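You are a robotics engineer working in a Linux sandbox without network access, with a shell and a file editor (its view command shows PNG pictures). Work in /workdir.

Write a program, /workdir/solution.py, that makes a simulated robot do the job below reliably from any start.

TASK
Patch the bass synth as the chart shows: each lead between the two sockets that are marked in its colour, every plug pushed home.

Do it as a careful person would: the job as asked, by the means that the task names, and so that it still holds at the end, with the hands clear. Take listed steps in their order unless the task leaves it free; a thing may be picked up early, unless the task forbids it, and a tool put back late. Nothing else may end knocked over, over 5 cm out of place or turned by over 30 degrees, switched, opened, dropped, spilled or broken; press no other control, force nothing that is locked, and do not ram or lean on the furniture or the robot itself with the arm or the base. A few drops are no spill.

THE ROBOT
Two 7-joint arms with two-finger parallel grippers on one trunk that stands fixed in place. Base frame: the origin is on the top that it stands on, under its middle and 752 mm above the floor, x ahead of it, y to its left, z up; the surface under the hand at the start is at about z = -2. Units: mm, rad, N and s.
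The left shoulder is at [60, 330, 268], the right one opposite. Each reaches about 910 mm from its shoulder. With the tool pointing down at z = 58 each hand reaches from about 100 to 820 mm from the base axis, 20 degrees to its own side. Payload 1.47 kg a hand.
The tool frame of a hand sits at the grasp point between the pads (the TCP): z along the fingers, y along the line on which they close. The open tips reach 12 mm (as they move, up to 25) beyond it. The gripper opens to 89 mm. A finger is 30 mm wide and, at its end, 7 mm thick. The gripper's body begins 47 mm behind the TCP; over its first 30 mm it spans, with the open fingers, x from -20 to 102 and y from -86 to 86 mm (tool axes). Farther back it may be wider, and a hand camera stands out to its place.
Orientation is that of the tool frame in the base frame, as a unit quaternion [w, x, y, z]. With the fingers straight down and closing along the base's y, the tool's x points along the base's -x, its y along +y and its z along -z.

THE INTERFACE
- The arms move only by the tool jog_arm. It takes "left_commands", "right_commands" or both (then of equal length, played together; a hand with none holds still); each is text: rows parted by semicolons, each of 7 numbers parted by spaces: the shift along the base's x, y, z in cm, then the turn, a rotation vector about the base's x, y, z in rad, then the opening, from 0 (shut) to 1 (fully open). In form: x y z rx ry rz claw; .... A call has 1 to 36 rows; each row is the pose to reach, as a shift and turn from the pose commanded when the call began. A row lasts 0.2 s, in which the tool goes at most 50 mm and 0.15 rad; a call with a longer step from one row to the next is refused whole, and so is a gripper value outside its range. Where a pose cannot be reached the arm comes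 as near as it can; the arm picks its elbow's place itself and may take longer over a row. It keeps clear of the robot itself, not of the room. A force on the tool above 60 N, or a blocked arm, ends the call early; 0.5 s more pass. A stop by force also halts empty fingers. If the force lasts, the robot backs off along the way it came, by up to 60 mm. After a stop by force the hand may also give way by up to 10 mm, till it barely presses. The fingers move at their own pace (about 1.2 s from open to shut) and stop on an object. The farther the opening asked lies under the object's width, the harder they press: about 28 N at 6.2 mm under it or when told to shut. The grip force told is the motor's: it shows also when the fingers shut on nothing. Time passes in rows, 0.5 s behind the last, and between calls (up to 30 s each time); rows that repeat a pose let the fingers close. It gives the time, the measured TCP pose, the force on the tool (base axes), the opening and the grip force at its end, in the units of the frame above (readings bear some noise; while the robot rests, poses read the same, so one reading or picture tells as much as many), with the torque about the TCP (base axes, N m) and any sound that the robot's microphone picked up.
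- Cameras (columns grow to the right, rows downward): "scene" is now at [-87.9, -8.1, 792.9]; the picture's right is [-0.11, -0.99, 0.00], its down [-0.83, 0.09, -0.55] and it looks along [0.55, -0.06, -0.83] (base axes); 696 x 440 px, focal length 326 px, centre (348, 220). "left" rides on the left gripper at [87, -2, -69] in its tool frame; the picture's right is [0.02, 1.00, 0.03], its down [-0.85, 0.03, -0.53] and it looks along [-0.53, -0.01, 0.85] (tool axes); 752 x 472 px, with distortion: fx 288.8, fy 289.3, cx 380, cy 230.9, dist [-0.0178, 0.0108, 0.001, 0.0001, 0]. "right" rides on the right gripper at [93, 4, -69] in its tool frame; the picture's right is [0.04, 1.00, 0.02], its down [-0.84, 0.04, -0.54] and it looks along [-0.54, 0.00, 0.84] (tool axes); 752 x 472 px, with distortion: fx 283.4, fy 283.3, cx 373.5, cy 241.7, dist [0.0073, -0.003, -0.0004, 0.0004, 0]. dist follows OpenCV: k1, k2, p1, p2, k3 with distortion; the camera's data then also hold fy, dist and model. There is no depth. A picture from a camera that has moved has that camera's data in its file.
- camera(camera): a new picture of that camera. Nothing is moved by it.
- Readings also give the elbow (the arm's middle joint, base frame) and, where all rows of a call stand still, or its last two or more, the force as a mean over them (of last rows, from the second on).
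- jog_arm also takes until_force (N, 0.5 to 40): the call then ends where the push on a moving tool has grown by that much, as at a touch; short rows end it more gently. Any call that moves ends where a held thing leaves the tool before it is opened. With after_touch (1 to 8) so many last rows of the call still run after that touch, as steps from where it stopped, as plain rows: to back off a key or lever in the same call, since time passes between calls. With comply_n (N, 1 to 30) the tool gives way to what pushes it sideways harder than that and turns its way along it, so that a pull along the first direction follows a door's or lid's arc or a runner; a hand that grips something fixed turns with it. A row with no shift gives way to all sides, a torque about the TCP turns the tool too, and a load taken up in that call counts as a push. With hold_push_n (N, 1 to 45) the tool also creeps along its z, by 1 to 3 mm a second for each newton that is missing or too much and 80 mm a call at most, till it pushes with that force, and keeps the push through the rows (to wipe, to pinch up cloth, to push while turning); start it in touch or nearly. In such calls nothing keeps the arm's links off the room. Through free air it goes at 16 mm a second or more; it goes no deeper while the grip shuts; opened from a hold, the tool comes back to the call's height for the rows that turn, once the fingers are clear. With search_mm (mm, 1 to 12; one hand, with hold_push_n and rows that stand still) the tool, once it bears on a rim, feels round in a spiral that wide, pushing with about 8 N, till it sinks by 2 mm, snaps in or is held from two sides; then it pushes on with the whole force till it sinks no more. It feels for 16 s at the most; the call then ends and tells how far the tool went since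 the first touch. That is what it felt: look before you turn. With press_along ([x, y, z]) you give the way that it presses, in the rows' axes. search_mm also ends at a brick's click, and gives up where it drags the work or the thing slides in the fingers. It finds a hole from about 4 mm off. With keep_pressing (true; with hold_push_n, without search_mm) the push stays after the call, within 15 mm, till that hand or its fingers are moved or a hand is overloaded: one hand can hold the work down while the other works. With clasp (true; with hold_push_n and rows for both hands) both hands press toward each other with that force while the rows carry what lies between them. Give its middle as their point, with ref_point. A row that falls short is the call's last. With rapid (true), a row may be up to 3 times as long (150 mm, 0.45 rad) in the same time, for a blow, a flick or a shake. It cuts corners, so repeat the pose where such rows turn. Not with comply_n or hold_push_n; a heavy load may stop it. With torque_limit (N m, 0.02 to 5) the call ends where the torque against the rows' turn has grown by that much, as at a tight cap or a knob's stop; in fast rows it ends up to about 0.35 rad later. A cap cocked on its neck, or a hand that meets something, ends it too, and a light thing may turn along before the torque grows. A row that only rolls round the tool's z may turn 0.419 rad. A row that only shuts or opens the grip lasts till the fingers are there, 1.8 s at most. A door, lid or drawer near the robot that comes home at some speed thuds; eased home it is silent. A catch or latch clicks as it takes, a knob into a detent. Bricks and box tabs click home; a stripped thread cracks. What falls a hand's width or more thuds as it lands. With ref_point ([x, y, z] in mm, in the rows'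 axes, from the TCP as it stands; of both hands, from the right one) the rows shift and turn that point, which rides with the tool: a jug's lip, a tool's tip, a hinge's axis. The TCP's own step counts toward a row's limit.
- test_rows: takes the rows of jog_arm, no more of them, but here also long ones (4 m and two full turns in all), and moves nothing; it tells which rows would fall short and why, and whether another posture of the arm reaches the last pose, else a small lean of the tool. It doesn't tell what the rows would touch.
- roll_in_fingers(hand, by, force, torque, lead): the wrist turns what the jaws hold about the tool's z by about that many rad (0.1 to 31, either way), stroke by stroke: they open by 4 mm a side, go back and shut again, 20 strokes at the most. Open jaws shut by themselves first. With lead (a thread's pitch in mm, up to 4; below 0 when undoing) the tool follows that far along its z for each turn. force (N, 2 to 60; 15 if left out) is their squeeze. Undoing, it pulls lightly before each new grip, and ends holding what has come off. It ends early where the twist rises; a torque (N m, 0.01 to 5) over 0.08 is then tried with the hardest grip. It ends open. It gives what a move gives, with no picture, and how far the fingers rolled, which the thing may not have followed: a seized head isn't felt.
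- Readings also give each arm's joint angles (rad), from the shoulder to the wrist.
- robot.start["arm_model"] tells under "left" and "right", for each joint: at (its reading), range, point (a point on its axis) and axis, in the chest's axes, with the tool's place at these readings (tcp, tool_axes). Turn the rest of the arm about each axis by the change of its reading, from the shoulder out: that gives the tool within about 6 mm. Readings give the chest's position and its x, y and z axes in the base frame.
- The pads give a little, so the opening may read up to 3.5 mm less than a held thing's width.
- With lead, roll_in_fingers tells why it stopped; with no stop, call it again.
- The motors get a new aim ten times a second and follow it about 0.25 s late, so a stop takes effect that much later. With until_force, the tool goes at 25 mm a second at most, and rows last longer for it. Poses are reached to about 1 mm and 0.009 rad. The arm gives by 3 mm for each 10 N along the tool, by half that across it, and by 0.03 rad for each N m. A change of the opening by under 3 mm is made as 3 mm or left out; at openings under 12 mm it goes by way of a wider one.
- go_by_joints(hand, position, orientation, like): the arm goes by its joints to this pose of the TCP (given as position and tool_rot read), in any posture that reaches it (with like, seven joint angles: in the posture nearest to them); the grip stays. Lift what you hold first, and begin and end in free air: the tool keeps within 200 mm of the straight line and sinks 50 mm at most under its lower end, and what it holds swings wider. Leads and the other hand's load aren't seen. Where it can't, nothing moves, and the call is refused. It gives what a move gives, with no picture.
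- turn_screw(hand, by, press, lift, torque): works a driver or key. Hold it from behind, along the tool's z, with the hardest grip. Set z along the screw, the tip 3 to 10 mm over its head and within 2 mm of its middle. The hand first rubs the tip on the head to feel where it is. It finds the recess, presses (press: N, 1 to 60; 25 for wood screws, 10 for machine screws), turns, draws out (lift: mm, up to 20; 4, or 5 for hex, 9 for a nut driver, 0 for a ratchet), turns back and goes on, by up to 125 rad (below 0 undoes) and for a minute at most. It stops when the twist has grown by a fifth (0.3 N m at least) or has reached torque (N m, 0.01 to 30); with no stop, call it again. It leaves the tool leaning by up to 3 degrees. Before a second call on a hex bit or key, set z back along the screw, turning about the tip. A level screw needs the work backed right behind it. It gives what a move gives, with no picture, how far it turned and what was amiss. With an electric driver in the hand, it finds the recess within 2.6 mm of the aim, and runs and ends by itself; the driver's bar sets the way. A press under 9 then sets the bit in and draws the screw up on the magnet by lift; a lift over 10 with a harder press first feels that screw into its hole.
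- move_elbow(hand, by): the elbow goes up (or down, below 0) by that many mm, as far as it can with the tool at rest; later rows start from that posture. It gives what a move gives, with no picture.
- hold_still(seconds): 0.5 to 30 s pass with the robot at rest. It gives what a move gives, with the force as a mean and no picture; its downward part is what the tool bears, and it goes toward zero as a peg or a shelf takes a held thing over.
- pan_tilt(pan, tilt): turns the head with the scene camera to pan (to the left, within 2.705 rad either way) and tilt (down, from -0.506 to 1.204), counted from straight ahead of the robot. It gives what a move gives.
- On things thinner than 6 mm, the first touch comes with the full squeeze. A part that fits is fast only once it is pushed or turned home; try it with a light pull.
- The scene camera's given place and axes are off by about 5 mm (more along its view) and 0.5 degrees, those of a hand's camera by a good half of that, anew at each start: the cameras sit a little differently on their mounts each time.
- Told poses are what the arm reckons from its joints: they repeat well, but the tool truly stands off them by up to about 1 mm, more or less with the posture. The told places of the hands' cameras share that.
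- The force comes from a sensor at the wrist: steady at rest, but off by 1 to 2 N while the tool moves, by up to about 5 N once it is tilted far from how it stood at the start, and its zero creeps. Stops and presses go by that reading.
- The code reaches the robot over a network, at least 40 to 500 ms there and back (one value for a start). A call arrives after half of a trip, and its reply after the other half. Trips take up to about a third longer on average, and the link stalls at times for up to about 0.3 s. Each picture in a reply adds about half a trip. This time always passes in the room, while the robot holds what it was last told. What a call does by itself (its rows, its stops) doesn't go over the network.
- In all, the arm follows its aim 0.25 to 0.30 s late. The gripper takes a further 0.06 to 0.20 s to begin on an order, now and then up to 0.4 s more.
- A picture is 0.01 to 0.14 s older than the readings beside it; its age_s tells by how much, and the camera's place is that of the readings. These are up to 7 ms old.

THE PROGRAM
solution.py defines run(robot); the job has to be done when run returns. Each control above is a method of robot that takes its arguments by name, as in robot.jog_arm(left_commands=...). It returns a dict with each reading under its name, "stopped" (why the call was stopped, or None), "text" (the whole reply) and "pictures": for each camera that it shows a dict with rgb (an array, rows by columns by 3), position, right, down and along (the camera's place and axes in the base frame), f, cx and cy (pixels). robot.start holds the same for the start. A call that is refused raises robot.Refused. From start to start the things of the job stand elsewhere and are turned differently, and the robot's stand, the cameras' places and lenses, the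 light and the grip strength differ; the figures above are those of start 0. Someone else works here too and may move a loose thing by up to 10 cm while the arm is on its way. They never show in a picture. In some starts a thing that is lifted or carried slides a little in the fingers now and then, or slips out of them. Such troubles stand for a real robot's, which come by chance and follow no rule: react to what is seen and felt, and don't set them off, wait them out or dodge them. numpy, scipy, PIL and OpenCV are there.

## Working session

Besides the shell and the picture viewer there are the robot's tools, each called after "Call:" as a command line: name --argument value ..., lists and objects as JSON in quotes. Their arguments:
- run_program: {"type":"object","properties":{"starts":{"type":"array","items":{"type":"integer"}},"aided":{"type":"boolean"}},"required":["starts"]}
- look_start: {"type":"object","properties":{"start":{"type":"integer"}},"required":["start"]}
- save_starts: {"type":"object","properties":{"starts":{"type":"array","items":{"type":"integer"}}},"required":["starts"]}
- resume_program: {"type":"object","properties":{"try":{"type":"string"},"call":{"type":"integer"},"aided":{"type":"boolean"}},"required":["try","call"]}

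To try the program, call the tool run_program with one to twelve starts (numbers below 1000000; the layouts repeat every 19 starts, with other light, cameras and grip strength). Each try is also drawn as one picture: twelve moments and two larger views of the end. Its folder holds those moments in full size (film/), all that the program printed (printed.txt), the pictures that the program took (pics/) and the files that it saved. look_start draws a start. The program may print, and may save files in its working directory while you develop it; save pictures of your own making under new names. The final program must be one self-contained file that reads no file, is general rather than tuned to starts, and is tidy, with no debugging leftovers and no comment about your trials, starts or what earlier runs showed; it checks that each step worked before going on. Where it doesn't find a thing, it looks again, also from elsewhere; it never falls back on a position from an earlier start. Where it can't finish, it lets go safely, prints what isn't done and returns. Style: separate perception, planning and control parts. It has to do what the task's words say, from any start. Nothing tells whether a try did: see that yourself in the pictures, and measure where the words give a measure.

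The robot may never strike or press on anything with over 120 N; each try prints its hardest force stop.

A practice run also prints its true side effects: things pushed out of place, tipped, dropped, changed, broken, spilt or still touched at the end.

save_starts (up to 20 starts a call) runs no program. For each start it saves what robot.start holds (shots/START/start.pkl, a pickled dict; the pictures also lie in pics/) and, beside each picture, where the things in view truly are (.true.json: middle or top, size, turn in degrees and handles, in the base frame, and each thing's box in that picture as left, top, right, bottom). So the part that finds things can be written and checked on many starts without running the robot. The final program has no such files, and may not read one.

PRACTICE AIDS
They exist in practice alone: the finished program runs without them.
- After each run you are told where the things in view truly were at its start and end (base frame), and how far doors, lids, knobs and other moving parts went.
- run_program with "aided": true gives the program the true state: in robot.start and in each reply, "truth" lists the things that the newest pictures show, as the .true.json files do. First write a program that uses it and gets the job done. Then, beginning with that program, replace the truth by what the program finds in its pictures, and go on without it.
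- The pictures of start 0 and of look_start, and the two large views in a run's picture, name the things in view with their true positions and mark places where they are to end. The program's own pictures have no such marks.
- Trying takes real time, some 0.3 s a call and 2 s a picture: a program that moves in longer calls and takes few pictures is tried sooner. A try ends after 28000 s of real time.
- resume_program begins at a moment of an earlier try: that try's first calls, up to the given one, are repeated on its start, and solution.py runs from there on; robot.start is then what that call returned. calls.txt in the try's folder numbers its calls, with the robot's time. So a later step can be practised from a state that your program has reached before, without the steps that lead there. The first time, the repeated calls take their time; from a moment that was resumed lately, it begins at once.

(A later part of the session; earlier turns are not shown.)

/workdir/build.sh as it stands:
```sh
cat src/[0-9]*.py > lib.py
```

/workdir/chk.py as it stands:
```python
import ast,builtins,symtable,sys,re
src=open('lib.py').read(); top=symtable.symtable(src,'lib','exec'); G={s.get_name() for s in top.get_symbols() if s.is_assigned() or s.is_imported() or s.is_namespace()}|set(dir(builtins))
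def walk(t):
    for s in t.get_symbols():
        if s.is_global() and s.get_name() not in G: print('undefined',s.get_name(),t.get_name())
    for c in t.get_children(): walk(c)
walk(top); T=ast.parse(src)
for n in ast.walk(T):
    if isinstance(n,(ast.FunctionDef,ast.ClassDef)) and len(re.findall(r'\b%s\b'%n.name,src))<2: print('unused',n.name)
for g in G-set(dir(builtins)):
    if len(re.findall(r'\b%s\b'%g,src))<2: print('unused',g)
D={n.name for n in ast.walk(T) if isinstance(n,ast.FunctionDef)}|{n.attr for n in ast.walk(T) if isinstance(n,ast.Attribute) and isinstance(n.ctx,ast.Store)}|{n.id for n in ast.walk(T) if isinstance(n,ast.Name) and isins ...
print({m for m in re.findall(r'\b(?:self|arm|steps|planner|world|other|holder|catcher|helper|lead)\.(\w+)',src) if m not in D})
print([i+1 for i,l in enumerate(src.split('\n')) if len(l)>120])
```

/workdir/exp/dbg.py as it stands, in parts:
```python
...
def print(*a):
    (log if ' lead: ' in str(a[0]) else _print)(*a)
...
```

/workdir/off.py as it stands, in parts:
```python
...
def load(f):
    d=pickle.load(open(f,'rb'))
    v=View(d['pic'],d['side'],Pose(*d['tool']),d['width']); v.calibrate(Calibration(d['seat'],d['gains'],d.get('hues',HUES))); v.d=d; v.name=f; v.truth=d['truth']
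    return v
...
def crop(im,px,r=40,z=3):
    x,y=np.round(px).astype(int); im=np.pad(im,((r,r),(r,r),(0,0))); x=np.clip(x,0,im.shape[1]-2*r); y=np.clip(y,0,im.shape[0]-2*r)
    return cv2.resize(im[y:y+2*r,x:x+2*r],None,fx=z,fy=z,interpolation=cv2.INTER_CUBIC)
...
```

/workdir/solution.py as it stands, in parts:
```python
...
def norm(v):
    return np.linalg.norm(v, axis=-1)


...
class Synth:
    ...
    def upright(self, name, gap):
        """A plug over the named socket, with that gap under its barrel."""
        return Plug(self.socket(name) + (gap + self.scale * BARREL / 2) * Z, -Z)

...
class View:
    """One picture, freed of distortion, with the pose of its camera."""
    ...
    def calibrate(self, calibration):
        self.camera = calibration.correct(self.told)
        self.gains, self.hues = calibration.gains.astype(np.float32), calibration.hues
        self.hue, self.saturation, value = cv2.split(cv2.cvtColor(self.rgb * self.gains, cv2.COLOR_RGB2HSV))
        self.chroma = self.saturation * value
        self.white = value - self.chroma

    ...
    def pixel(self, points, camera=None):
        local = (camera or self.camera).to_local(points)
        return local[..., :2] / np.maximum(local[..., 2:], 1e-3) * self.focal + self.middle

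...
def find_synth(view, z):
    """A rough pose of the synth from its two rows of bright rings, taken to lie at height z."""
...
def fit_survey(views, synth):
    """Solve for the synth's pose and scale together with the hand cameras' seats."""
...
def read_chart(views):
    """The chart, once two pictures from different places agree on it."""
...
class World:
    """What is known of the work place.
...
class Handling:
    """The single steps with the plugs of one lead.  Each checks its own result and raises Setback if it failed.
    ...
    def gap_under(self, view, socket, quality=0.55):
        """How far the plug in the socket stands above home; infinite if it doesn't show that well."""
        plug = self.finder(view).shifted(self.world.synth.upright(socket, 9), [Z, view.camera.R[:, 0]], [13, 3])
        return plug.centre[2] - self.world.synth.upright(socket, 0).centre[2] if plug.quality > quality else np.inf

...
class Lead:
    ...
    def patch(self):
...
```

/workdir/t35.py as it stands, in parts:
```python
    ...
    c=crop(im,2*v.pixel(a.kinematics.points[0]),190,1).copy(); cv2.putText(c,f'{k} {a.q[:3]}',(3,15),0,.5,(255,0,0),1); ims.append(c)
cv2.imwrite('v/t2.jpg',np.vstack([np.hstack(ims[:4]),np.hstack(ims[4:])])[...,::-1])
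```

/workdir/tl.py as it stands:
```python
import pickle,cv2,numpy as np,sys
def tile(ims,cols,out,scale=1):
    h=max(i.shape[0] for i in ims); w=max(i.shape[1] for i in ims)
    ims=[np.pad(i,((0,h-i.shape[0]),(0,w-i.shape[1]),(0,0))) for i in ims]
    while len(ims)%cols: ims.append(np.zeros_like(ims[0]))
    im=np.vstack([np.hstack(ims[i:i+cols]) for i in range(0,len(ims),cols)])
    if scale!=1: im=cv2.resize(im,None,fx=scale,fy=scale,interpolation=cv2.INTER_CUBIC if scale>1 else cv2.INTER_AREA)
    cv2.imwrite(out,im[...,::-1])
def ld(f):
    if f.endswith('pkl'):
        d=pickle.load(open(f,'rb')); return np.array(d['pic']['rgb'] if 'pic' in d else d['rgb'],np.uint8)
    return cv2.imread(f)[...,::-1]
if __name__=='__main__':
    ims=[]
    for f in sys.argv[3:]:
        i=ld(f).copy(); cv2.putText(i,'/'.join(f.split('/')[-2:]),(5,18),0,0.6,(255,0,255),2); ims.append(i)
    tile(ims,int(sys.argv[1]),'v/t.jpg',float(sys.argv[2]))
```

View /workdir/v/t.jpg

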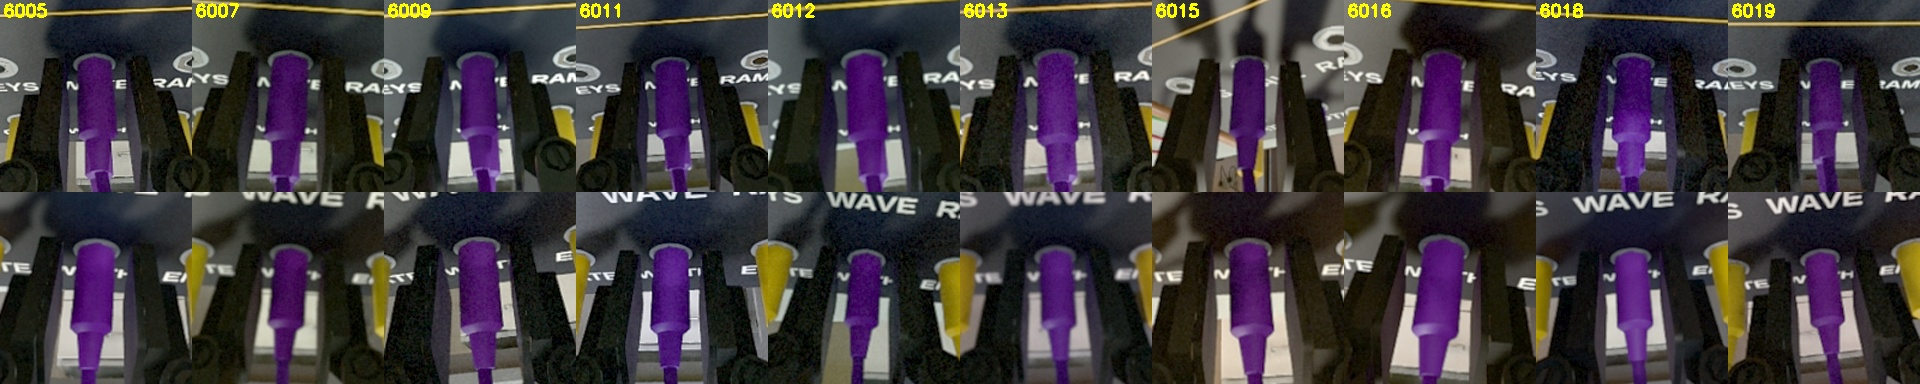

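View /workdir/v/u.jpg

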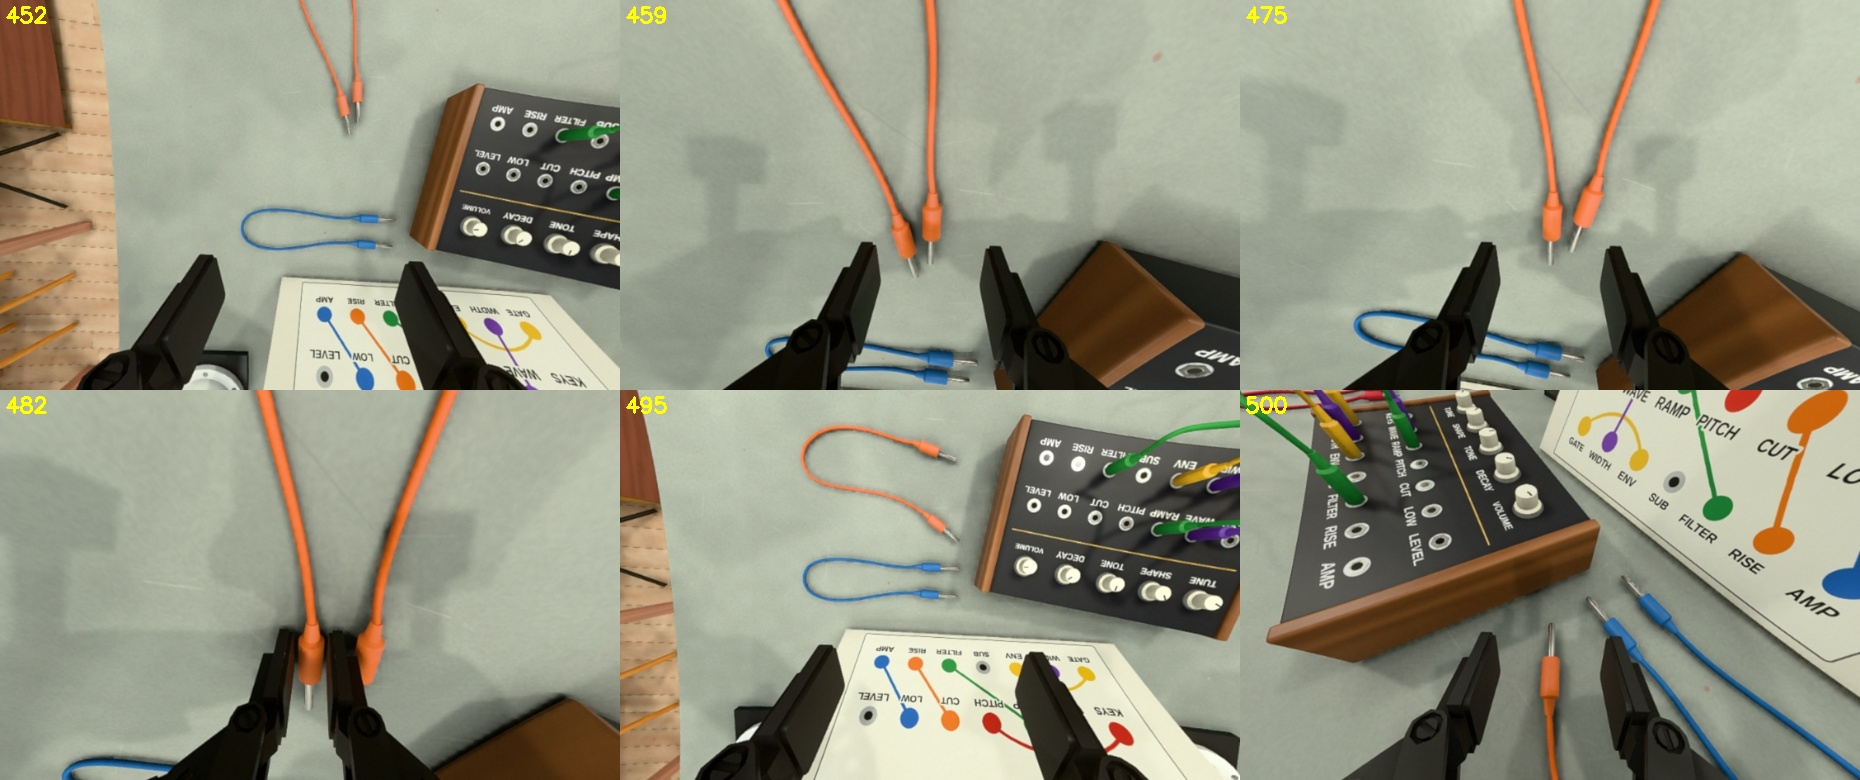

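Call:
run_program --starts '[6004,6006,6008,6010,6014,6017,6020,6021,6022,6031]'

```text
start 6004: the program ran to its end; ended at 1653 s after 780 calls; force stops 0; side effects: none; picture: runs/043_start6004/film.png
truly, at the start (base frame, mm): red patch lead middle [561.0, -459.0, 4.0]; red jack plug middle [467.0, -547.0, 5.0], turned -56.0 degrees; red jack plug middle [444.0, -513.0, 5.0], turned -56.0 degrees; yellow patch lead middle [577.0, -352.0, 3.0]; yellow jack plug middle [456.0, -305.0, 5.0], turned -126.0 degrees; yellow jack plug middle [481.0, -268.0, 5.0], turned -130.0 degrees; green patch lead middle [522.0, -392.0, 2.0]; green jack plug middle [396.0, -422.0, 5.0], turned -88.0 degrees; green jack plug middle [394.0, -382.0, 5.0], turned -87.0 degrees; blue patch lead middle [364.0, 285.0, 1.0]; blue jack plug middle [399.0, 161.0, 5.0], turned 4.0 degrees; blue jack plug middle [356.0, 158.0, 5.0], turned 1.0 degrees; orange patch lead middle [444.0, 286.0, 1.0]; orange jack plug middle [473.0, 160.0, 5.0], turned 1.0 degrees; orange jack plug middle [430.0, 159.0, 5.0], turned -1.0 degrees; purple patch lead middle [578.0, 285.0, 1.0]
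truly, at the end (base frame, mm): red patch lead middle [519.0, -146.0, 176.0]; red jack plug middle [499.0, -66.0, 65.0], turned -30.0 degrees; red jack plug middle [496.0, -185.0, 65.0], turned 23.0 degrees; yellow patch lead middle [600.0, -136.0, 174.0]; yellow jack plug middle [553.0, -187.0, 65.0], turned 37.0 degrees; yellow jack plug middle [556.0, -108.0, 65.0], turned -57.0 degrees; green patch lead middle [495.0, -37.0, 83.0]; green jack plug middle [559.0, -28.0, 65.0], turned -48.0 degrees; green jack plug middle [498.0, -106.0, 65.0], turned 9.0 degrees; blue patch lead middle [545.0, 39.0, 190.0]; blue jack plug middle [502.0, 14.0, 65.0], turned -47.0 degrees; blue jack plug middle [561.0, 51.0, 65.0], turned -91.0 degrees; orange patch lead middle [550.0, -6.0, 189.0]; orange jack plug middle [501.0, -26.0, 65.0], turned -47.0 degrees; orange jack plug middle [560.0, 12.0, 65.0], turned -82.0 degrees; purple patch lead middle [545.0, -87.0, 129.0]
All leads are patched.

start 6006: the program ran to its end; ended at 1688 s after 802 calls; force stops 0; side effects: none; picture: runs/043_start6006/film.png
truly, at the start (base frame, mm): red patch lead middle [632.0, -335.0, -2.0]; red jack plug middle [507.0, -357.0, 2.0], turned -92.0 degrees; red jack plug middle [508.0, -316.0, 2.0], turned -93.0 degrees; yellow patch lead middle [579.0, -130.0, 6.0]; yellow jack plug middle [463.0, -183.0, 2.0], turned -76.0 degrees; yellow jack plug middle [454.0, -145.0, 2.0], turned -76.0 degrees; green patch lead middle [547.0, -247.0, -2.0]; green jack plug middle [425.0, -286.0, 2.0], turned -84.0 degrees; green jack plug middle [421.0, -244.0, 2.0], turned -86.0 degrees; blue patch lead middle [355.0, 400.0, -2.0]; blue jack plug middle [379.0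, 275.0, 2.0], turned -1.0 degrees; blue jack plug middle [337.0, 275.0, 2.0], turned -3.0 degrees; orange patch lead middle [428.0, 443.0, -2.0]; orange jack plug middle [451.0, 318.0, 2.0], turned -2.0 degrees; orange jack plug middle [410.0, 319.0, 2.0], turned -3.0 degrees; purple patch lead middle [596.0, 445.0, -2.0]
truly, at the end (base frame, mm): red patch lead middle [598.0, 12.0, 167.0]; red jack plug middle [559.0, -56.0, 58.0], turned 44.0 degrees; red jack plug middle [552.0, 57.0, 58.0], turned -42.0 degrees; yellow patch lead middle [655.0, -1.0, 167.0]; yellow jack plug middle [613.0, -52.0, 58.0], turned 33.0 degrees; yellow jack plug middle [608.0, 23.0, 58.0], turned -39.0 degrees; green patch lead middle [627.0, 47.0, 162.0]; green jack plug middle [554.0, 19.0, 58.0], turned 32.0 degrees; green jack plug middle [603.0, 98.0, 58.0], turned -69.0 degrees; blue patch lead middle [593.0, 155.0, 180.0]; blue jack plug middle [546.0, 132.0, 58.0], turned -40.0 degrees; blue jack plug middle [598.0, 173.0, 58.0], turned -80.0 degrees; orange patch lead middle [594.0, 119.0, 180.0]; orange jack plug middle [549.0, 94.0, 58.0], turned -40.0 degrees; orange jack plug middle [601.0, 135.0, 58.0], turned -78.0 degrees; purple patch lead middle [605.0, 39.0, 127.0]
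All leads are patched.

start 6008: the program ran to its end; ended at 1706 s after 784 calls; force stops 0; side effects: none; picture: runs/043_start6008/film.png
truly, at the start (base frame, mm): red patch lead middle [549.0, -273.0, -4.0]; red jack plug middle [435.0, -337.0, 0.0], turned -72.0 degrees; red jack plug middle [421.0, -298.0, 0.0], turned -74.0 degrees; yellow patch lead middle [539.0, -126.0, -4.0]; yellow jack plug middle [410.0, -143.0, 0.0], turned -94.0 degrees; yellow jack plug middle [412.0, -99.0, 0.0], turned -97.0 degrees; green patch lead middle [592.0, -179.0, -1.0]; green jack plug middle [468.0, -223.0, 0.0], turned -82.0 degrees; green jack plug middle [463.0, -183.0, 0.0], turned -83.0 degrees; blue patch lead middle [390.0, 464.0, -4.0]; blue jack plug middle [393.0, 333.0, 0.0], turned -10.0 degrees; blue jack plug middle [350.0, 340.0, 0.0], turned -13.0 degrees; orange patch lead middle [446.0, 495.0, -2.0]; orange jack plug middle [473.0, 367.0, 0.0], turned 0.0 degrees; orange jack plug middle [432.0, 366.0, 0.0], turned 0.0 degrees; purple patch lead middle [522.0, 482.0, -3.0]
truly, at the end (base frame, mm): red patch lead middle [468.0, 13.0, 178.0]; red jack plug middle [474.0, 90.0, 63.0], turned -45.0 degrees; red jack plug middle [463.0, -35.0, 63.0], turned 10.0 degrees; yellow patch lead middle [582.0, 4.0, 167.0]; yellow jack plug middle [523.0, -41.0, 63.0], turned 18.0 degrees; yellow jack plug middle [531.0, 42.0, 63.0], turned -36.0 degrees; green patch lead middle [556.0, 75.0, 164.0]; green jack plug middle [471.0, 48.0, 63.0], turned 35.0 degrees; green jack plug middle [538.0, 126.0, 63.0], turned -41.0 degrees; blue patch lead middle [496.0, 246.0, 150.0]; blue jack plug middle [546.0, 209.0, 63.0], turned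 -77.0 degrees; blue jack plug middle [482.0, 173.0, 63.0], turned -34.0 degrees; orange patch lead middle [527.0, 211.0, 97.0]; orange jack plug middle [542.0, 167.0, 63.0], turned -95.0 degrees; orange jack plug middle [478.0, 131.0, 63.0], turned -31.0 degrees; purple patch lead middle [517.0, 63.0, 114.0]
All leads are patched.

start 6010: the program ran to its end; ended at 1643 s after 740 calls; force stops 0; side effects: none; picture: runs/043_start6010/film.png
truly, at the start (base frame, mm): red patch lead middle [469.0, -263.0, -2.0]; red jack plug middle [357.0, -331.0, 1.0], turned -70.0 degrees; red jack plug middle [342.0, -291.0, 1.0], turned -72.0 degrees; yellow patch lead middle [529.0, -124.0, -3.0]; yellow jack plug middle [403.0, -156.0, 1.0], turned -87.0 degrees; yellow jack plug middle [400.0, -113.0, 1.0], turned -90.0 degrees; green patch lead middle [519.0, -184.0, -2.0]; green jack plug middle [398.0, -233.0, 1.0], turned -80.0 degrees; green jack plug middle [391.0, -192.0, 1.0], turned -80.0 degrees; blue patch lead middle [269.0, 518.0, -3.0]; blue jack plug middle [331.0, 403.0, 1.0], turned 17.0 degrees; blue jack plug middle [290.0, 390.0, 1.0], turned 14.0 degrees; orange patch lead middle [378.0, 492.0, -3.0]; orange jack plug middle [414.0, 366.0, 1.0], turned 5.0 degrees; orange jack plug middle [371.0, 362.0, 1.0], turned 1.0 degrees; purple patch lead middle [510.0, 491.0, -3.0]
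truly, at the end (base frame, mm): red patch lead middle [423.0, 54.0, 100.0]; red jack plug middle [447.0, 113.0, 63.0], turned -27.0 degrees; red jack plug middle [490.0, -4.0, 63.0], turned 21.0 degrees; yellow patch lead middle [565.0, 44.0, 180.0]; yellow jack plug middle [517.0, 95.0, 63.0], turned -34.0 degrees; yellow jack plug middle [546.0, 17.0, 63.0], turned 55.0 degrees; green patch lead middle [533.0, 123.0, 159.0]; green jack plug middle [461.0, 74.0, 63.0], turned 46.0 degrees; green jack plug middle [488.0, 173.0, 63.0], turned -56.0 degrees; blue patch lead middle [424.0, 248.0, 182.0]; blue jack plug middle [459.0, 250.0, 63.0], turned -85.0 degrees; blue jack plug middle [417.0, 190.0, 63.0], turned -21.0 degrees; orange patch lead middle [414.0, 228.0, 101.0]; orange jack plug middle [474.0, 211.0, 63.0], turned -77.0 degrees; orange jack plug middle [432.0, 151.0, 63.0], turned -21.0 degrees; purple patch lead middle [500.0, 104.0, 122.0]
All leads are patched.

start 6014: the program ran to its end; ended at 1585 s after 784 calls; force stops 0; side effects: none; picture: runs/043_start6014/film.png
truly, at the start (base frame, mm): red patch lead middle [503.0, -422.0, -5.0]; red jack plug middle [375.0, -448.0, -1.0], turned -90.0 degrees; red jack plug middle [375.0, -405.0, -1.0], turned -93.0 degrees; yellow patch lead middle [555.0, -246.0, -5.0]; yellow jack plug middle [426.0, -267.0, -1.0], turned -92.0 degrees; yellow jack plug middle [427.0, -224.0, -1.0], turned -95.0 degrees; green patch lead middle [541.0, -304.0, -3.0]; green jack plug middle [416.0, -343.0, -1.0], turned -84.0 degrees; green jack plug middle [412.0, -303.0, -1.0], turned -84.0 degrees; blue patch lead middle [340.0, 411.0, -4.0]; blue jack plug middle [329.0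, 282.0, -1.0], turned -15.0 degrees; blue jack plug middle [287.0, 292.0, -1.0], turned -18.0 degrees; orange patch lead middle [388.0, 380.0, -3.0]; orange jack plug middle [426.0, 255.0, -1.0], turned 6.0 degrees; orange jack plug middle [385.0, 251.0, -1.0], turned 6.0 degrees; purple patch lead middle [517.0, 382.0, -5.0]
truly, at the end (base frame, mm): red patch lead middle [474.0, -57.0, 99.0]; red jack plug middle [508.0, -4.0, 61.0], turned -36.0 degrees; red jack plug middle [531.0, -126.0, 61.0], turned 3.0 degrees; yellow patch lead middle [603.0, -92.0, 182.0]; yellow jack plug middle [575.0, -33.0, 61.0], turned -51.0 degrees; yellow jack plug middle [590.0, -115.0, 61.0], turned 48.0 degrees; green patch lead middle [496.0, 23.0, 80.0]; green jack plug middle [560.0, 48.0, 61.0], turned -69.0 degrees; green jack plug middle [516.0, -44.0, 61.0], turned -4.0 degrees; blue patch lead middle [563.0, 108.0, 167.0]; blue jack plug middle [544.0, 129.0, 61.0], turned 64.0 degrees; blue jack plug middle [493.0, 77.0, 61.0], turned 144.0 degrees; orange patch lead middle [565.0, 53.0, 178.0]; orange jack plug middle [501.0, 37.0, 61.0], turned -14.0 degrees; orange jack plug middle [552.0, 88.0, 61.0], turned -76.0 degrees; purple patch lead middle [556.0, -22.0, 148.0]
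All leads are patched.

start 6017: the program ran to its end; ended at 1544 s after 768 calls; force stops 0; side effects: none; picture: runs/043_start6017/film.png
truly, at the start (base frame, mm): red patch lead middle [534.0, -420.0, 3.0]; red jack plug middle [424.0, -484.0, 6.0], turned -72.0 degrees; red jack plug middle [411.0, -445.0, 6.0], turned -73.0 degrees; yellow patch lead middle [623.0, -307.0, 4.0]; yellow jack plug middle [493.0, -320.0, 6.0], turned -100.0 degrees; yellow jack plug middle [508.0, -247.0, 6.0], turned -115.0 degrees; green patch lead middle [530.0, -316.0, 4.0]; green jack plug middle [404.0, -333.0, 6.0], turned -92.0 degrees; green jack plug middle [406.0, -293.0, 6.0], turned -92.0 degrees; blue patch lead middle [347.0, 316.0, 3.0]; blue jack plug middle [387.0, 195.0, 6.0], turned 6.0 degrees; blue jack plug middle [346.0, 191.0, 6.0], turned 5.0 degrees; orange patch lead middle [415.0, 324.0, 3.0]; orange jack plug middle [455.0, 203.0, 6.0], turned 6.0 degrees; orange jack plug middle [414.0, 198.0, 6.0], turned 5.0 degrees; purple patch lead middle [490.0, 336.0, 4.0]
truly, at the end (base frame, mm): red patch lead middle [564.0, -76.0, 171.0]; red jack plug middle [514.0, -11.0, 62.0], turned -28.0 degrees; red jack plug middle [553.0, -116.0, 62.0], turned 30.0 degrees; yellow patch lead middle [626.0, -33.0, 170.0]; yellow jack plug middle [604.0, -96.0, 62.0], turned 54.0 degrees; yellow jack plug middle [577.0, -27.0, 62.0], turned -25.0 degrees; green patch lead middle [590.0, -9.0, 165.0]; green jack plug middle [527.0, -46.0, 62.0], turned 35.0 degrees; green jack plug middle [551.0, 43.0, 62.0], turned -24.0 degrees; blue patch lead middle [525.0, 94.0, 184.0]; blue jack plug middle [488.0, 58.0, 62.0], turned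 -22.0 degrees; blue jack plug middle [525.0, 112.0, 62.0], turned -71.0 degrees; orange patch lead middle [537.0, 60.0, 184.0]; orange jack plug middle [501.0, 24.0, 62.0], turned -20.0 degrees; orange jack plug middle [538.0, 77.0, 62.0], turned -67.0 degrees; purple patch lead middle [565.0, -12.0, 111.0]
All leads are patched.

start 6020: the program ran to its end; ended at 1524 s after 773 calls; force stops 0; side effects: none; picture: runs/043_start6020/film.png
truly, at the start (base frame, mm): red patch lead middle [420.0, -547.0, -6.0]; red jack plug middle [295.0, -570.0, -3.0], turned -91.0 degrees; red jack plug middle [295.0, -528.0, -3.0], turned -93.0 degrees; yellow patch lead middle [467.0, -369.0, -6.0]; yellow jack plug middle [343.0, -400.0, -3.0], turned -88.0 degrees; yellow jack plug middle [341.0, -358.0, -3.0], turned -90.0 degrees; green patch lead middle [439.0, -452.0, -6.0]; green jack plug middle [315.0, -485.0, -3.0], turned -87.0 degrees; green jack plug middle [313.0, -443.0, -3.0], turned -89.0 degrees; blue patch lead middle [377.0, 262.0, -6.0]; blue jack plug middle [402.0, 137.0, -3.0], turned 0.0 degrees; blue jack plug middle [361.0, 137.0, -3.0], turned -2.0 degrees; orange patch lead middle [479.0, 218.0, -7.0]; orange jack plug middle [477.0, 90.0, -3.0], turned -13.0 degrees; orange jack plug middle [436.0, 99.0, -3.0], turned -14.0 degrees; purple patch lead middle [548.0, 255.0, -4.0]
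truly, at the end (base frame, mm): red patch lead middle [544.0, -198.0, 163.0]; red jack plug middle [494.0, -260.0, 54.0], turned 34.0 degrees; red jack plug middle [504.0, -147.0, 54.0], turned -45.0 degrees; yellow patch lead middle [582.0, -280.0, 129.0]; yellow jack plug middle [556.0, -189.0, 54.0], turned -61.0 degrees; yellow jack plug middle [549.0, -265.0, 54.0], turned 9.0 degrees; green patch lead middle [584.0, -195.0, 125.0]; green jack plug middle [501.0, -184.0, 54.0], turned -13.0 degrees; green jack plug middle [563.0, -114.0, 54.0], turned -79.0 degrees; blue patch lead middle [529.0, -25.0, 171.0]; blue jack plug middle [570.0, -38.0, 54.0], turned -95.0 degrees; blue jack plug middle [511.0, -71.0, 54.0], turned -48.0 degrees; orange patch lead middle [553.0, -89.0, 177.0]; orange jack plug middle [508.0, -109.0, 54.0], turned -50.0 degrees; orange jack plug middle [566.0, -76.0, 54.0], turned -85.0 degrees; purple patch lead middle [548.0, -169.0, 99.0]
All leads are patched.

start 6021: the program ran to its end; ended at 1559 s after 770 calls; force stops 0; side effects: none; picture: runs/043_start6021/film.png
truly, at the start (base frame, mm): red patch lead middle [534.0, -458.0, 1.0]; red jack plug middle [404.0, -464.0, 5.0], turned -99.0 degrees; red jack plug middle [410.0, -422.0, 5.0], turned -101.0 degrees; yellow patch lead middle [607.0, -231.0, 1.0]; yellow jack plug middle [481.0, -263.0, 5.0], turned -87.0 degrees; yellow jack plug middle [478.0, -221.0, 5.0], turned -90.0 degrees; green patch lead middle [570.0, -307.0, 2.0]; green jack plug middle [455.0, -370.0, 5.0], turned -73.0 degrees; green jack plug middle [442.0, -329.0, 5.0], turned -75.0 degrees; blue patch lead middle [324.0, 350.0, 1.0]; blue jack plug middle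 [374.0, 229.0, 5.0], turned 11.0 degrees; blue jack plug middle [333.0, 220.0, 5.0], turned 9.0 degrees; orange patch lead middle [409.0, 357.0, 1.0]; orange jack plug middle [448.0, 232.0, 5.0], turned 6.0 degrees; orange jack plug middle [407.0, 227.0, 5.0], turned 4.0 degrees; purple patch lead middle [561.0, 402.0, 1.0]
truly, at the end (base frame, mm): red patch lead middle [501.0, -42.0, 104.0]; red jack plug middle [538.0, 10.0, 68.0], turned -36.0 degrees; red jack plug middle [555.0, -114.0, 68.0], turned 5.0 degrees; yellow patch lead middle [646.0, -51.0, 185.0]; yellow jack plug middle [615.0, -105.0, 68.0], turned 31.0 degrees; yellow jack plug middle [603.0, -23.0, 68.0], turned -32.0 degrees; green patch lead middle [590.0, -31.0, 165.0]; green jack plug middle [592.0, 59.0, 68.0], turned -67.0 degrees; green jack plug middle [544.0, -31.0, 68.0], turned 20.0 degrees; blue patch lead middle [567.0, 124.0, 194.0]; blue jack plug middle [526.0, 92.0, 68.0], turned -38.0 degrees; blue jack plug middle [580.0, 141.0, 68.0], turned -85.0 degrees; orange patch lead middle [576.0, 81.0, 194.0]; orange jack plug middle [532.0, 51.0, 68.0], turned -38.0 degrees; orange jack plug middle [586.0, 100.0, 68.0], turned -85.0 degrees; purple patch lead middle [586.0, -9.0, 120.0]
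All leads are patched.

start 6022: the program ran to its end; ended at 1602 s after 744 calls; force stops 0; side effects: none; picture: runs/043_start6022/film.png
truly, at the start (base frame, mm): red patch lead middle [491.0, -263.0, 0.0]; red jack plug middle [386.0, -340.0, 2.0], turned -64.0 degrees; red jack plug middle [368.0, -305.0, 2.0], turned -64.0 degrees; yellow patch lead middle [522.0, -152.0, -2.0]; yellow jack plug middle [395.0, -182.0, 2.0], turned -88.0 degrees; yellow jack plug middle [394.0, -142.0, 2.0], turned -89.0 degrees; green patch lead middle [514.0, -221.0, 0.0]; green jack plug middle [387.0, -252.0, 2.0], turned -89.0 degrees; green jack plug middle [386.0, -211.0, 2.0], turned -90.0 degrees; blue patch lead middle [310.0, 501.0, -2.0]; blue jack plug middle [363.0, 382.0, 2.0], turned 12.0 degrees; blue jack plug middle [323.0, 373.0, 2.0], turned 11.0 degrees; orange patch lead middle [415.0, 472.0, -2.0]; orange jack plug middle [445.0, 345.0, 2.0], turned 2.0 degrees; orange jack plug middle [404.0, 343.0, 2.0], turned 1.0 degrees; purple patch lead middle [572.0, 475.0, -2.0]
truly, at the end (base frame, mm): red patch lead middle [453.0, 34.0, 100.0]; red jack plug middle [489.0, 84.0, 64.0], turned -23.0 degrees; red jack plug middle [505.0, -39.0, 64.0], turned 16.0 degrees; yellow patch lead middle [591.0, -9.0, 180.0]; yellow jack plug middle [554.0, 51.0, 64.0], turned -47.0 degrees; yellow jack plug middle [565.0, -32.0, 64.0], turned 40.0 degrees; green patch lead middle [557.0, 69.0, 177.0]; green jack plug middle [495.0, 43.0, 64.0], turned 28.0 degrees; green jack plug middle [543.0, 133.0, 64.0], turned -75.0 degrees; blue patch lead middle [529.0, 195.0, 188.0]; blue jack plug middle [478.0, 166.0, 64.0], turned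 -38.0 degrees; blue jack plug middle [532.0, 215.0, 64.0], turned -83.0 degrees; orange patch lead middle [534.0, 154.0, 188.0]; orange jack plug middle [484.0, 125.0, 64.0], turned -38.0 degrees; orange jack plug middle [538.0, 174.0, 64.0], turned -83.0 degrees; purple patch lead middle [553.0, 42.0, 178.0]
All leads are patched.

start 6031: the program ran to its end; ended at 1540 s after 723 calls; force stops 0; side effects: none; picture: runs/043_start6031/film.png
truly, at the start (base frame, mm): red patch lead middle [548.0, -287.0, 3.0]; red jack plug middle [420.0, -290.0, 6.0], turned -101.0 degrees; red jack plug middle [428.0, -249.0, 6.0], turned -102.0 degrees; yellow patch lead middle [575.0, -89.0, 3.0]; yellow jack plug middle [447.0, -98.0, 6.0], turned -98.0 degrees; yellow jack plug middle [453.0, -57.0, 6.0], turned -99.0 degrees; green patch lead middle [543.0, -166.0, 3.0]; green jack plug middle [416.0, -186.0, 6.0], turned -93.0 degrees; green jack plug middle [419.0, -144.0, 6.0], turned -95.0 degrees; blue patch lead middle [368.0, 547.0, 2.0]; blue jack plug middle [373.0, 419.0, 6.0], turned -9.0 degrees; blue jack plug middle [331.0, 425.0, 6.0], turned -12.0 degrees; orange patch lead middle [417.0, 537.0, 5.0]; orange jack plug middle [452.0, 414.0, 6.0], turned 4.0 degrees; orange jack plug middle [412.0, 411.0, 6.0], turned 4.0 degrees; purple patch lead middle [622.0, 492.0, 3.0]
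truly, at the end (base frame, mm): red patch lead middle [500.0, 82.0, 171.0]; red jack plug middle [446.0, 37.0, 64.0], turned 36.0 degrees; red jack plug middle [462.0, 152.0, 64.0], turned -54.0 degrees; yellow patch lead middle [519.0, 67.0, 187.0]; yellow jack plug middle [512.0, 106.0, 64.0], turned -66.0 degrees; yellow jack plug middle [501.0, 30.0, 64.0], turned 63.0 degrees; green patch lead middle [539.0, 130.0, 165.0]; green jack plug middle [457.0, 114.0, 64.0], turned 29.0 degrees; green jack plug middle [523.0, 182.0, 64.0], turned -66.0 degrees; blue patch lead middle [489.0, 285.0, 171.0]; blue jack plug middle [534.0, 258.0, 64.0], turned -88.0 degrees; blue jack plug middle [473.0, 228.0, 64.0], turned -25.0 degrees; orange patch lead middle [470.0, 217.0, 103.0]; orange jack plug middle [528.0, 220.0, 64.0], turned -99.0 degrees; orange jack plug middle [468.0, 190.0, 64.0], turned -19.0 degrees; purple patch lead middle [506.0, 126.0, 119.0]
All leads are patched.
```

```bash
cd /workdir && cmp solution.py lib_042.py && echo same && python3 t55.py runs/043_* 2>&1 | tail -40
```

```text
same
6004 r0.5 r0.9 p0.9 p1.0 g0.9 g0.9 o1.1 o1.2 b0.9 b1.0 y9.4 y1.0
6006 r0.9 r0.4 p0.6 p0.3 g0.2 g0.2 o0.5 o0.2 b0.0 b-0.0 y0.4 y0.4
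6008 r0.5 r0.8 p0.1 p1.0 g0.1 g0.7 o0.4 o1.1 b-0.0 b0.2 y0.2 y0.9
6010 r0.1 r-0.1 p0.7 p0.2 g0.6 g-0.5 o0.2 o-0.3 b0.3 binf y0.5 y0.0
6014 r0.7 r0.7 p0.9 p0.6 g0.5 g0.8 o0.6 o0.7 b0.5 b0.7 y0.7 y0.6
6017 r1.0 r0.9 p1.2 p0.4 g0.6 g0.7 o1.0 o0.6 b0.6 b0.4 y1.0 y0.3
6020 r0.5 r0.6 p0.7 p0.7 g0.6 g0.6 o0.6 o0.3 b0.6 b0.6 y0.1 y0.4
6021 r0.3 r0.9 p0.4 p0.8 g0.2 g0.6 o0.3 o0.6 b0.2 b0.7 y0.1 y0.8
6022 r1.0 r0.3 p1.3 p0.7 g1.0 g0.4 o0.9 o0.7 b0.5 b0.5 y1.2 y0.3
6031 r1.0 r0.4 p0.9 p0.0 g0.9 g0.2 o0.8 o0.3 b-0.1 b0.1 y1.1 y0.5
```

```bash
cd /workdir && wc -l solution.py && python3 chk.py 2>&1 | tail -5; grep -nE "open\(|imwrite|imread|pickle|truth|np\.load|np\.save" solution.py | head; cat t55.py
```

```text
2149 solution.py
set()
[]
"""Gaps of all twelve plugs in the last close picture of each; crops of the purple ones."""
import os; os.environ['OMP_NUM_THREADS']=os.environ['OPENBLAS_NUM_THREADS']='1'; os.environ['NOBUILD']='1'
from off import *
def pic(f):
    j=json.load(open(f[:-3]+'json')); j['rgb']=cv2.imread(f)[...,::-1]
    return View(j,f.split('_')[-1][:-4])
ims=[]
for d in sys.argv[1:]:
    fs=sorted((f for f in glob.glob(d+'/pics/*.png') if 'scene' not in f and '/000_' not in f),key=lambda f:int(os.path.basename(f).split('_')[0]))
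    first=[pic(f) for f in fs[:12]]
    synth,cal=fit_survey(first[2:],next(filter(None,(find_synth(v,62) for v in first[2:]))))
    for v in first: v.calibrate(cal[v.side])
    chart=read_chart(first[:3]); w=World(synth.origin[2]-62*synth.scale,synth,chart); close={}
    for f in fs[12:]:
        j=json.load(open(f[:-3]+'json')); tip=np.array(j['position'])+125*np.array(j['along'])+28*np.array(j['down'])
        for s in SOCKETS:
            if norm((tip-synth.upright(s,0).centre)*[1,1,.6])<19: close.setdefault(s,[]).append(f)
    out=[]; col=[]
    for c,ss in chart.patch.items():
        for s in ss:
            v=pic(close[s][-1]); v.calibrate(cal[v.side]); n=len(close[s])
            out.append('%s%.1f'%(c[0],Handling(w,None,c).gap_under(v,s,0.75))+(f'({n})' if n!=2 else ''))
            if c=='purple': col.append(crop(v.rgb,v.pixel(synth.upright(s,0).centre),80,1.2))
    print(d[-4:],*out); im=np.vstack(col); cv2.putText(im,d[-4:],(3,16),0,.55,(255,255,0),2); ims.append(im)
cv2.imwrite('v/t.jpg',(255*(np.hstack(ims)[...,::-1]/255)**.6).astype(np.uint8))
```

View /workdir/v/t.jpg

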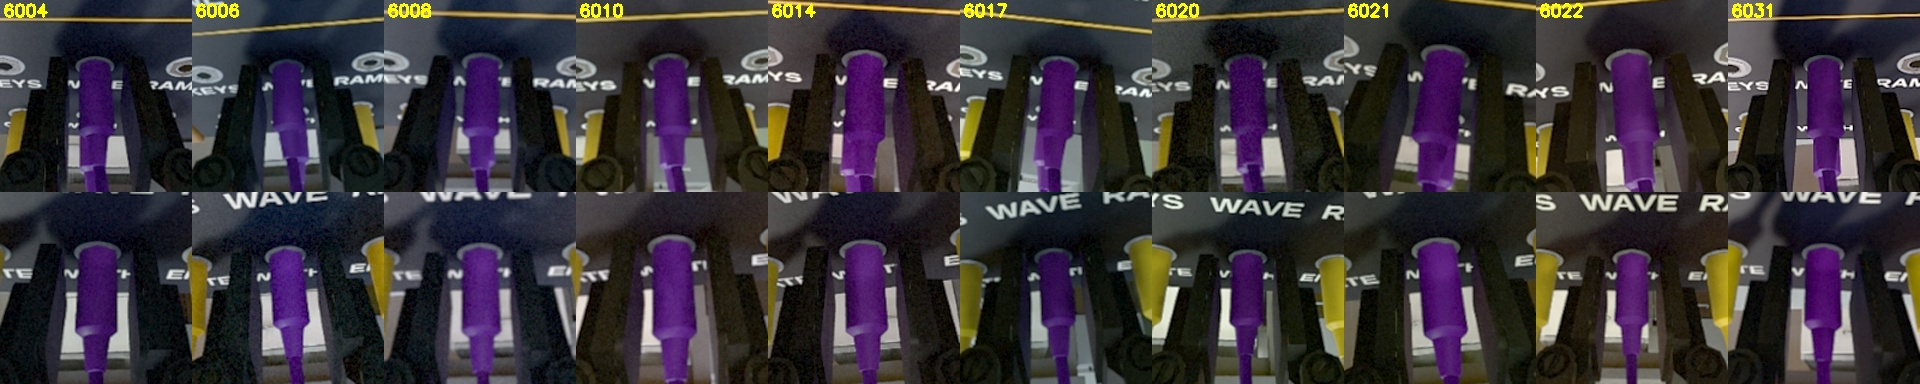

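```bash
cd /workdir && cat > t56.py <<'EOF'
import os; os.environ['OMP_NUM_THREADS']=os.environ['OPENBLAS_NUM_THREADS']='1'; os.environ['NOBUILD']='1'
from off import *
def pic(f):
    j=json.load(open(f[:-3]+'json')); j['rgb']=cv2.imread(f)[...,::-1]
    return View(j,f.split('_')[-1][:-4])
ims=[]
for d,c,k in ((glob.glob('runs/043_*6004')[0],'yellow',0),(glob.glob('runs/043_*6010')[0],'blue',1)):
    fs=sorted((f for f in glob.glob(d+'/pics/*.png') if 'scene' not in f and '/000_' not in f),key=lambda f:int(os.path.basename(f).split('_')[0]))
    first=[pic(f) for f in fs[:12]]
    synth,cal=fit_survey(first[2:],next(filter(None,(find_synth(v,62) for v in first[2:]))))
    for v in first: v.calibrate(cal[v.side])
    chart=read_chart(first[:3]); w=World(synth.origin[2]-62*synth.scale,synth,chart)
    s=chart.patch[c][k]
    for f in fs[12:]:
        j=json.load(open(f[:-3]+'json')); tip=np.array(j['position'])+125*np.array(j['along'])+28*np.array(j['down'])
        if norm((tip-synth.upright(s,0).centre)*[1,1,.6])<19:
            v=pic(f); v.calibrate(cal[v.side])
            print(d,c,s,f,[round(Handling(w,None,c).gap_under(v,s,t),1) for t in (0.75,)])
            im=crop(v.rgb,v.pixel(synth.upright(s,0).centre),70,3).copy(); cv2.putText(im,d[-4:]+' '+os.path.basename(f),(3,16),0,.55,(255,255,0),2); ims.append(im)
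    print(open(d+'/printed.txt').read()[-1500:]); print(os.listdir(d))
cv2.imwrite('v/t2.jpg',(255*(np.hstack(ims)[...,::-1]/255)**.6).astype(np.uint8))
EOF
python3 t56.py; grep -n "gap_under" solution.py; cmp solution.py lib_042.py && echo same
```

```text
runs/043_start6004 yellow (1, 0) runs/043_start6004/pics/117_left.png [np.float64(12.5)]
runs/043_start6004 yellow (1, 0) runs/043_start6004/pics/131_left.png [np.float64(9.4)]
All leads are patched.

['film', 'calls.txt', 'solution.py', 'printed.txt', 'pics', 'film.png']
runs/043_start6010 blue (1, 6) runs/043_start6010/pics/607_right.png [np.float64(13.6)]
runs/043_start6010 blue (1, 6) runs/043_start6010/pics/620_right.png [inf]
All leads are patched.

['film', 'calls.txt', 'solution.py', 'printed.txt', 'pics', 'film.png']
1874:    def gap_under(self, view, socket, quality=0.55):
1896:        seen = self.gap_under(arm.look(), socket)
1929:        if not (firm and socket in self.snapped) or self.HOME_GAP < self.gap_under(arm.look(), socket, 0.93) < np.inf:
1935:            if socket not in self.snapped and self.gap_under(arm.look(), socket, 0.93) > self.HOME_GAP:
2123:                if bare and bare > sum(lead.steps.gap_under(view, socket) < 8 for view in views):
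same
```

View /workdir/v/t2.jpg

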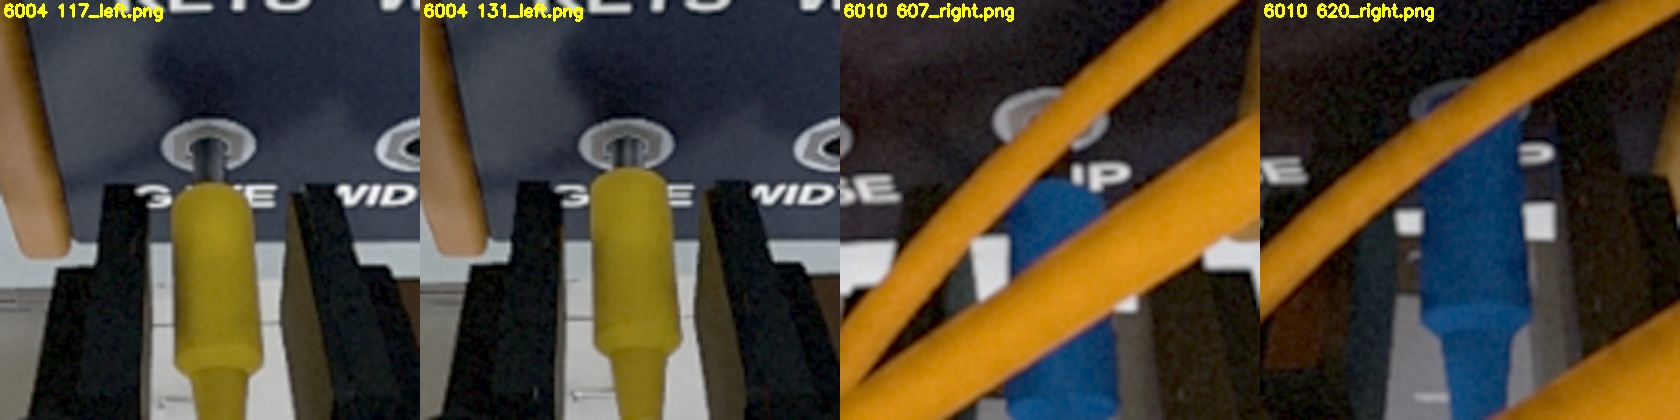

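```bash
cd /workdir && sed -n 1870,1945p solution.py
```

```text
        arm.ease(down[1], down[2].shifted(25 * Z + 15 * behind(down[2])))
        self.let_go(arm)
        self.back_out(arm)

    def gap_under(self, view, socket, quality=0.55):
        """How far the plug in the socket stands above home; infinite if it doesn't show that well."""
        plug = self.finder(view).shifted(self.world.synth.upright(socket, 9), [Z, view.camera.R[:, 0]], [13, 3])
        return plug.centre[2] - self.world.synth.upright(socket, 0).centre[2] if plug.quality > quality else np.inf

    def reach_round(self, arm, socket):
        """Bring the open fingers round a standing plug from its side, under its arching cord."""
        arm.rise()
        arm.grip(FULL_OPENING)
        facing = arm.travel(arm.planner.reaches(socket)).detail
        self.check_synth(arm, arm.look())
        arm.grip(self.barrel + self.LOOSE_GRIP + 2)
        held = arm.planner.push_seat(arm.q, socket, facing)
        around = hand_on(self.world.synth.upright(socket, DETENT), held, facing)
        if not (arm.ease(around.shifted(20 * behind(around))) and arm.move(around, step=3, until_force=6)):
            raise Setback("something is in the way of the plug")
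        return facing

    def take_hold(self, arm, socket, facing):
        """With the open fingers round a standing plug: grip it squarely; gives the gap under it."""
        synth, held = self.world.synth, arm.planner.push_seat(arm.q, socket, facing)
        arm.move(hand_on(synth.upright(socket, DETENT), held, facing), step=4)
        seen = self.gap_under(arm.look(), socket)
        gap = seen if np.isfinite(seen) else DETENT * (socket not in self.snapped)
        if abs(gap - DETENT) > 2.5:
            arm.move(hand_on(synth.upright(socket, gap), held, facing), step=4)
        arm.tare()
        arm.grip(0)
        if np.isinf(seen) and arm.width < 6:
            self.world.vacate(socket)
        self.pinch(arm)
        return gap

    def push_down(self, arm, socket, travel, force):
        """Push the plug in the fingers down to its stop and let go; true if the hand did not spring back."""
        try:
            arm.press(arm.pose.p[2] - travel, force, 3.5)
            if arm.snapped:
                self.snapped.add(socket)
                arm.press(arm.pose.p[2] - 3, np.clip(arm.force[2] + 4, 19, 27), 3.5)
        finally:
            deepest = arm.pose
            arm.jog(deepest, step=8, rest=1)
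            rebound = arm.pose.p[2] - deepest.p[2]
            self.let_go(arm)
        return rebound < 0.35

    def push_home(self, arm, socket, facing):
        """With the open fingers round a standing plug: push it straight down until it snaps in and stays down.

        If it doesn't, the fingers may have slid on the barrel or come to bear on a cord; they then push on the
        plug's shoulder.
        """
        self.misses[socket] += 1
        firm = self.push_down(arm, socket, self.take_hold(arm, socket, facing) + 3, 32)
        if not (firm and socket in self.snapped) or self.HOME_GAP < self.gap_under(arm.look(), socket, 0.93) < np.inf:
            gap = self.take_hold(arm, socket, facing)
            self.let_go(arm)
            arm.move(arm.pose.shifted(self.SHOULDER * Z), step=5)
            arm.grip(0)
            self.push_down(arm, socket, gap + 8, 32 if socket in self.snapped else 50)
            if socket not in self.snapped and self.gap_under(arm.look(), socket, 0.93) > self.HOME_GAP:
                raise Setback("the plug is not home yet")
        self.world.home.add(socket)
        self.misses[socket] = 0

    def pull_out(self, arm, socket):
        """Take a plug out of its socket again, while the other hand holds the synth down."""
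        helper = arm.other
        helper.park()
        gap = self.take_hold(arm, socket, self.reach_round(arm, socket))
        held = self.world.synth.upright(socket, gap).to_local(arm.pose)
```

```bash
cd /workdir && sed -n 115,146p runs/043_start6004/calls.txt | cut -c1-330; ls runs/043_start6004/pics | grep png | tail -8; ls runs/043_start6004/film
```

```text
115 236.2 s jog_arm
116 237.4 s jog_arm
117 238.6 s jog_arm
118 239.7 s jog_arm
119 240.9 s jog_arm
120 242.1 s jog_arm
121 243.3 s jog_arm
122 244.4 s jog_arm
123 245.6 s jog_arm
124 247.2 s jog_arm
125 248.6 s jog_arm
126 250.2 s jog_arm
127 257.4 s jog_arm
128 259.2 s go_by_joints
129 261.8 s go_by_joints
130 269.6 s jog_arm
131 271.0 s go_by_joints
132 274.9 s jog_arm
133 278.2 s jog_arm
134 283.4 s jog_arm
135 283.6 s camera
136 290.8 s jog_arm
137 292.4 s jog_arm
138 293.6 s jog_arm
139 294.7 s jog_arm
140 295.9 s jog_arm
141 297.1 s jog_arm
142 299.1 s jog_arm
143 301.0 s jog_arm
144 302.2 s jog_arm
145 303.5 s jog_arm
146 304.7 s jog_arm
803_right.png
816_right.png
823_left.png
825_left.png
827_left.png
833_right.png
836_right.png
838_right.png
00_0s.png
01_44s.png
02_118s.png
03_188s.png
04_262s.png
05_367s.png
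06_581s.png
07_827s.png
08_1019s.png
09_1191s.png
10_1479s.png
11_1653s.png
```

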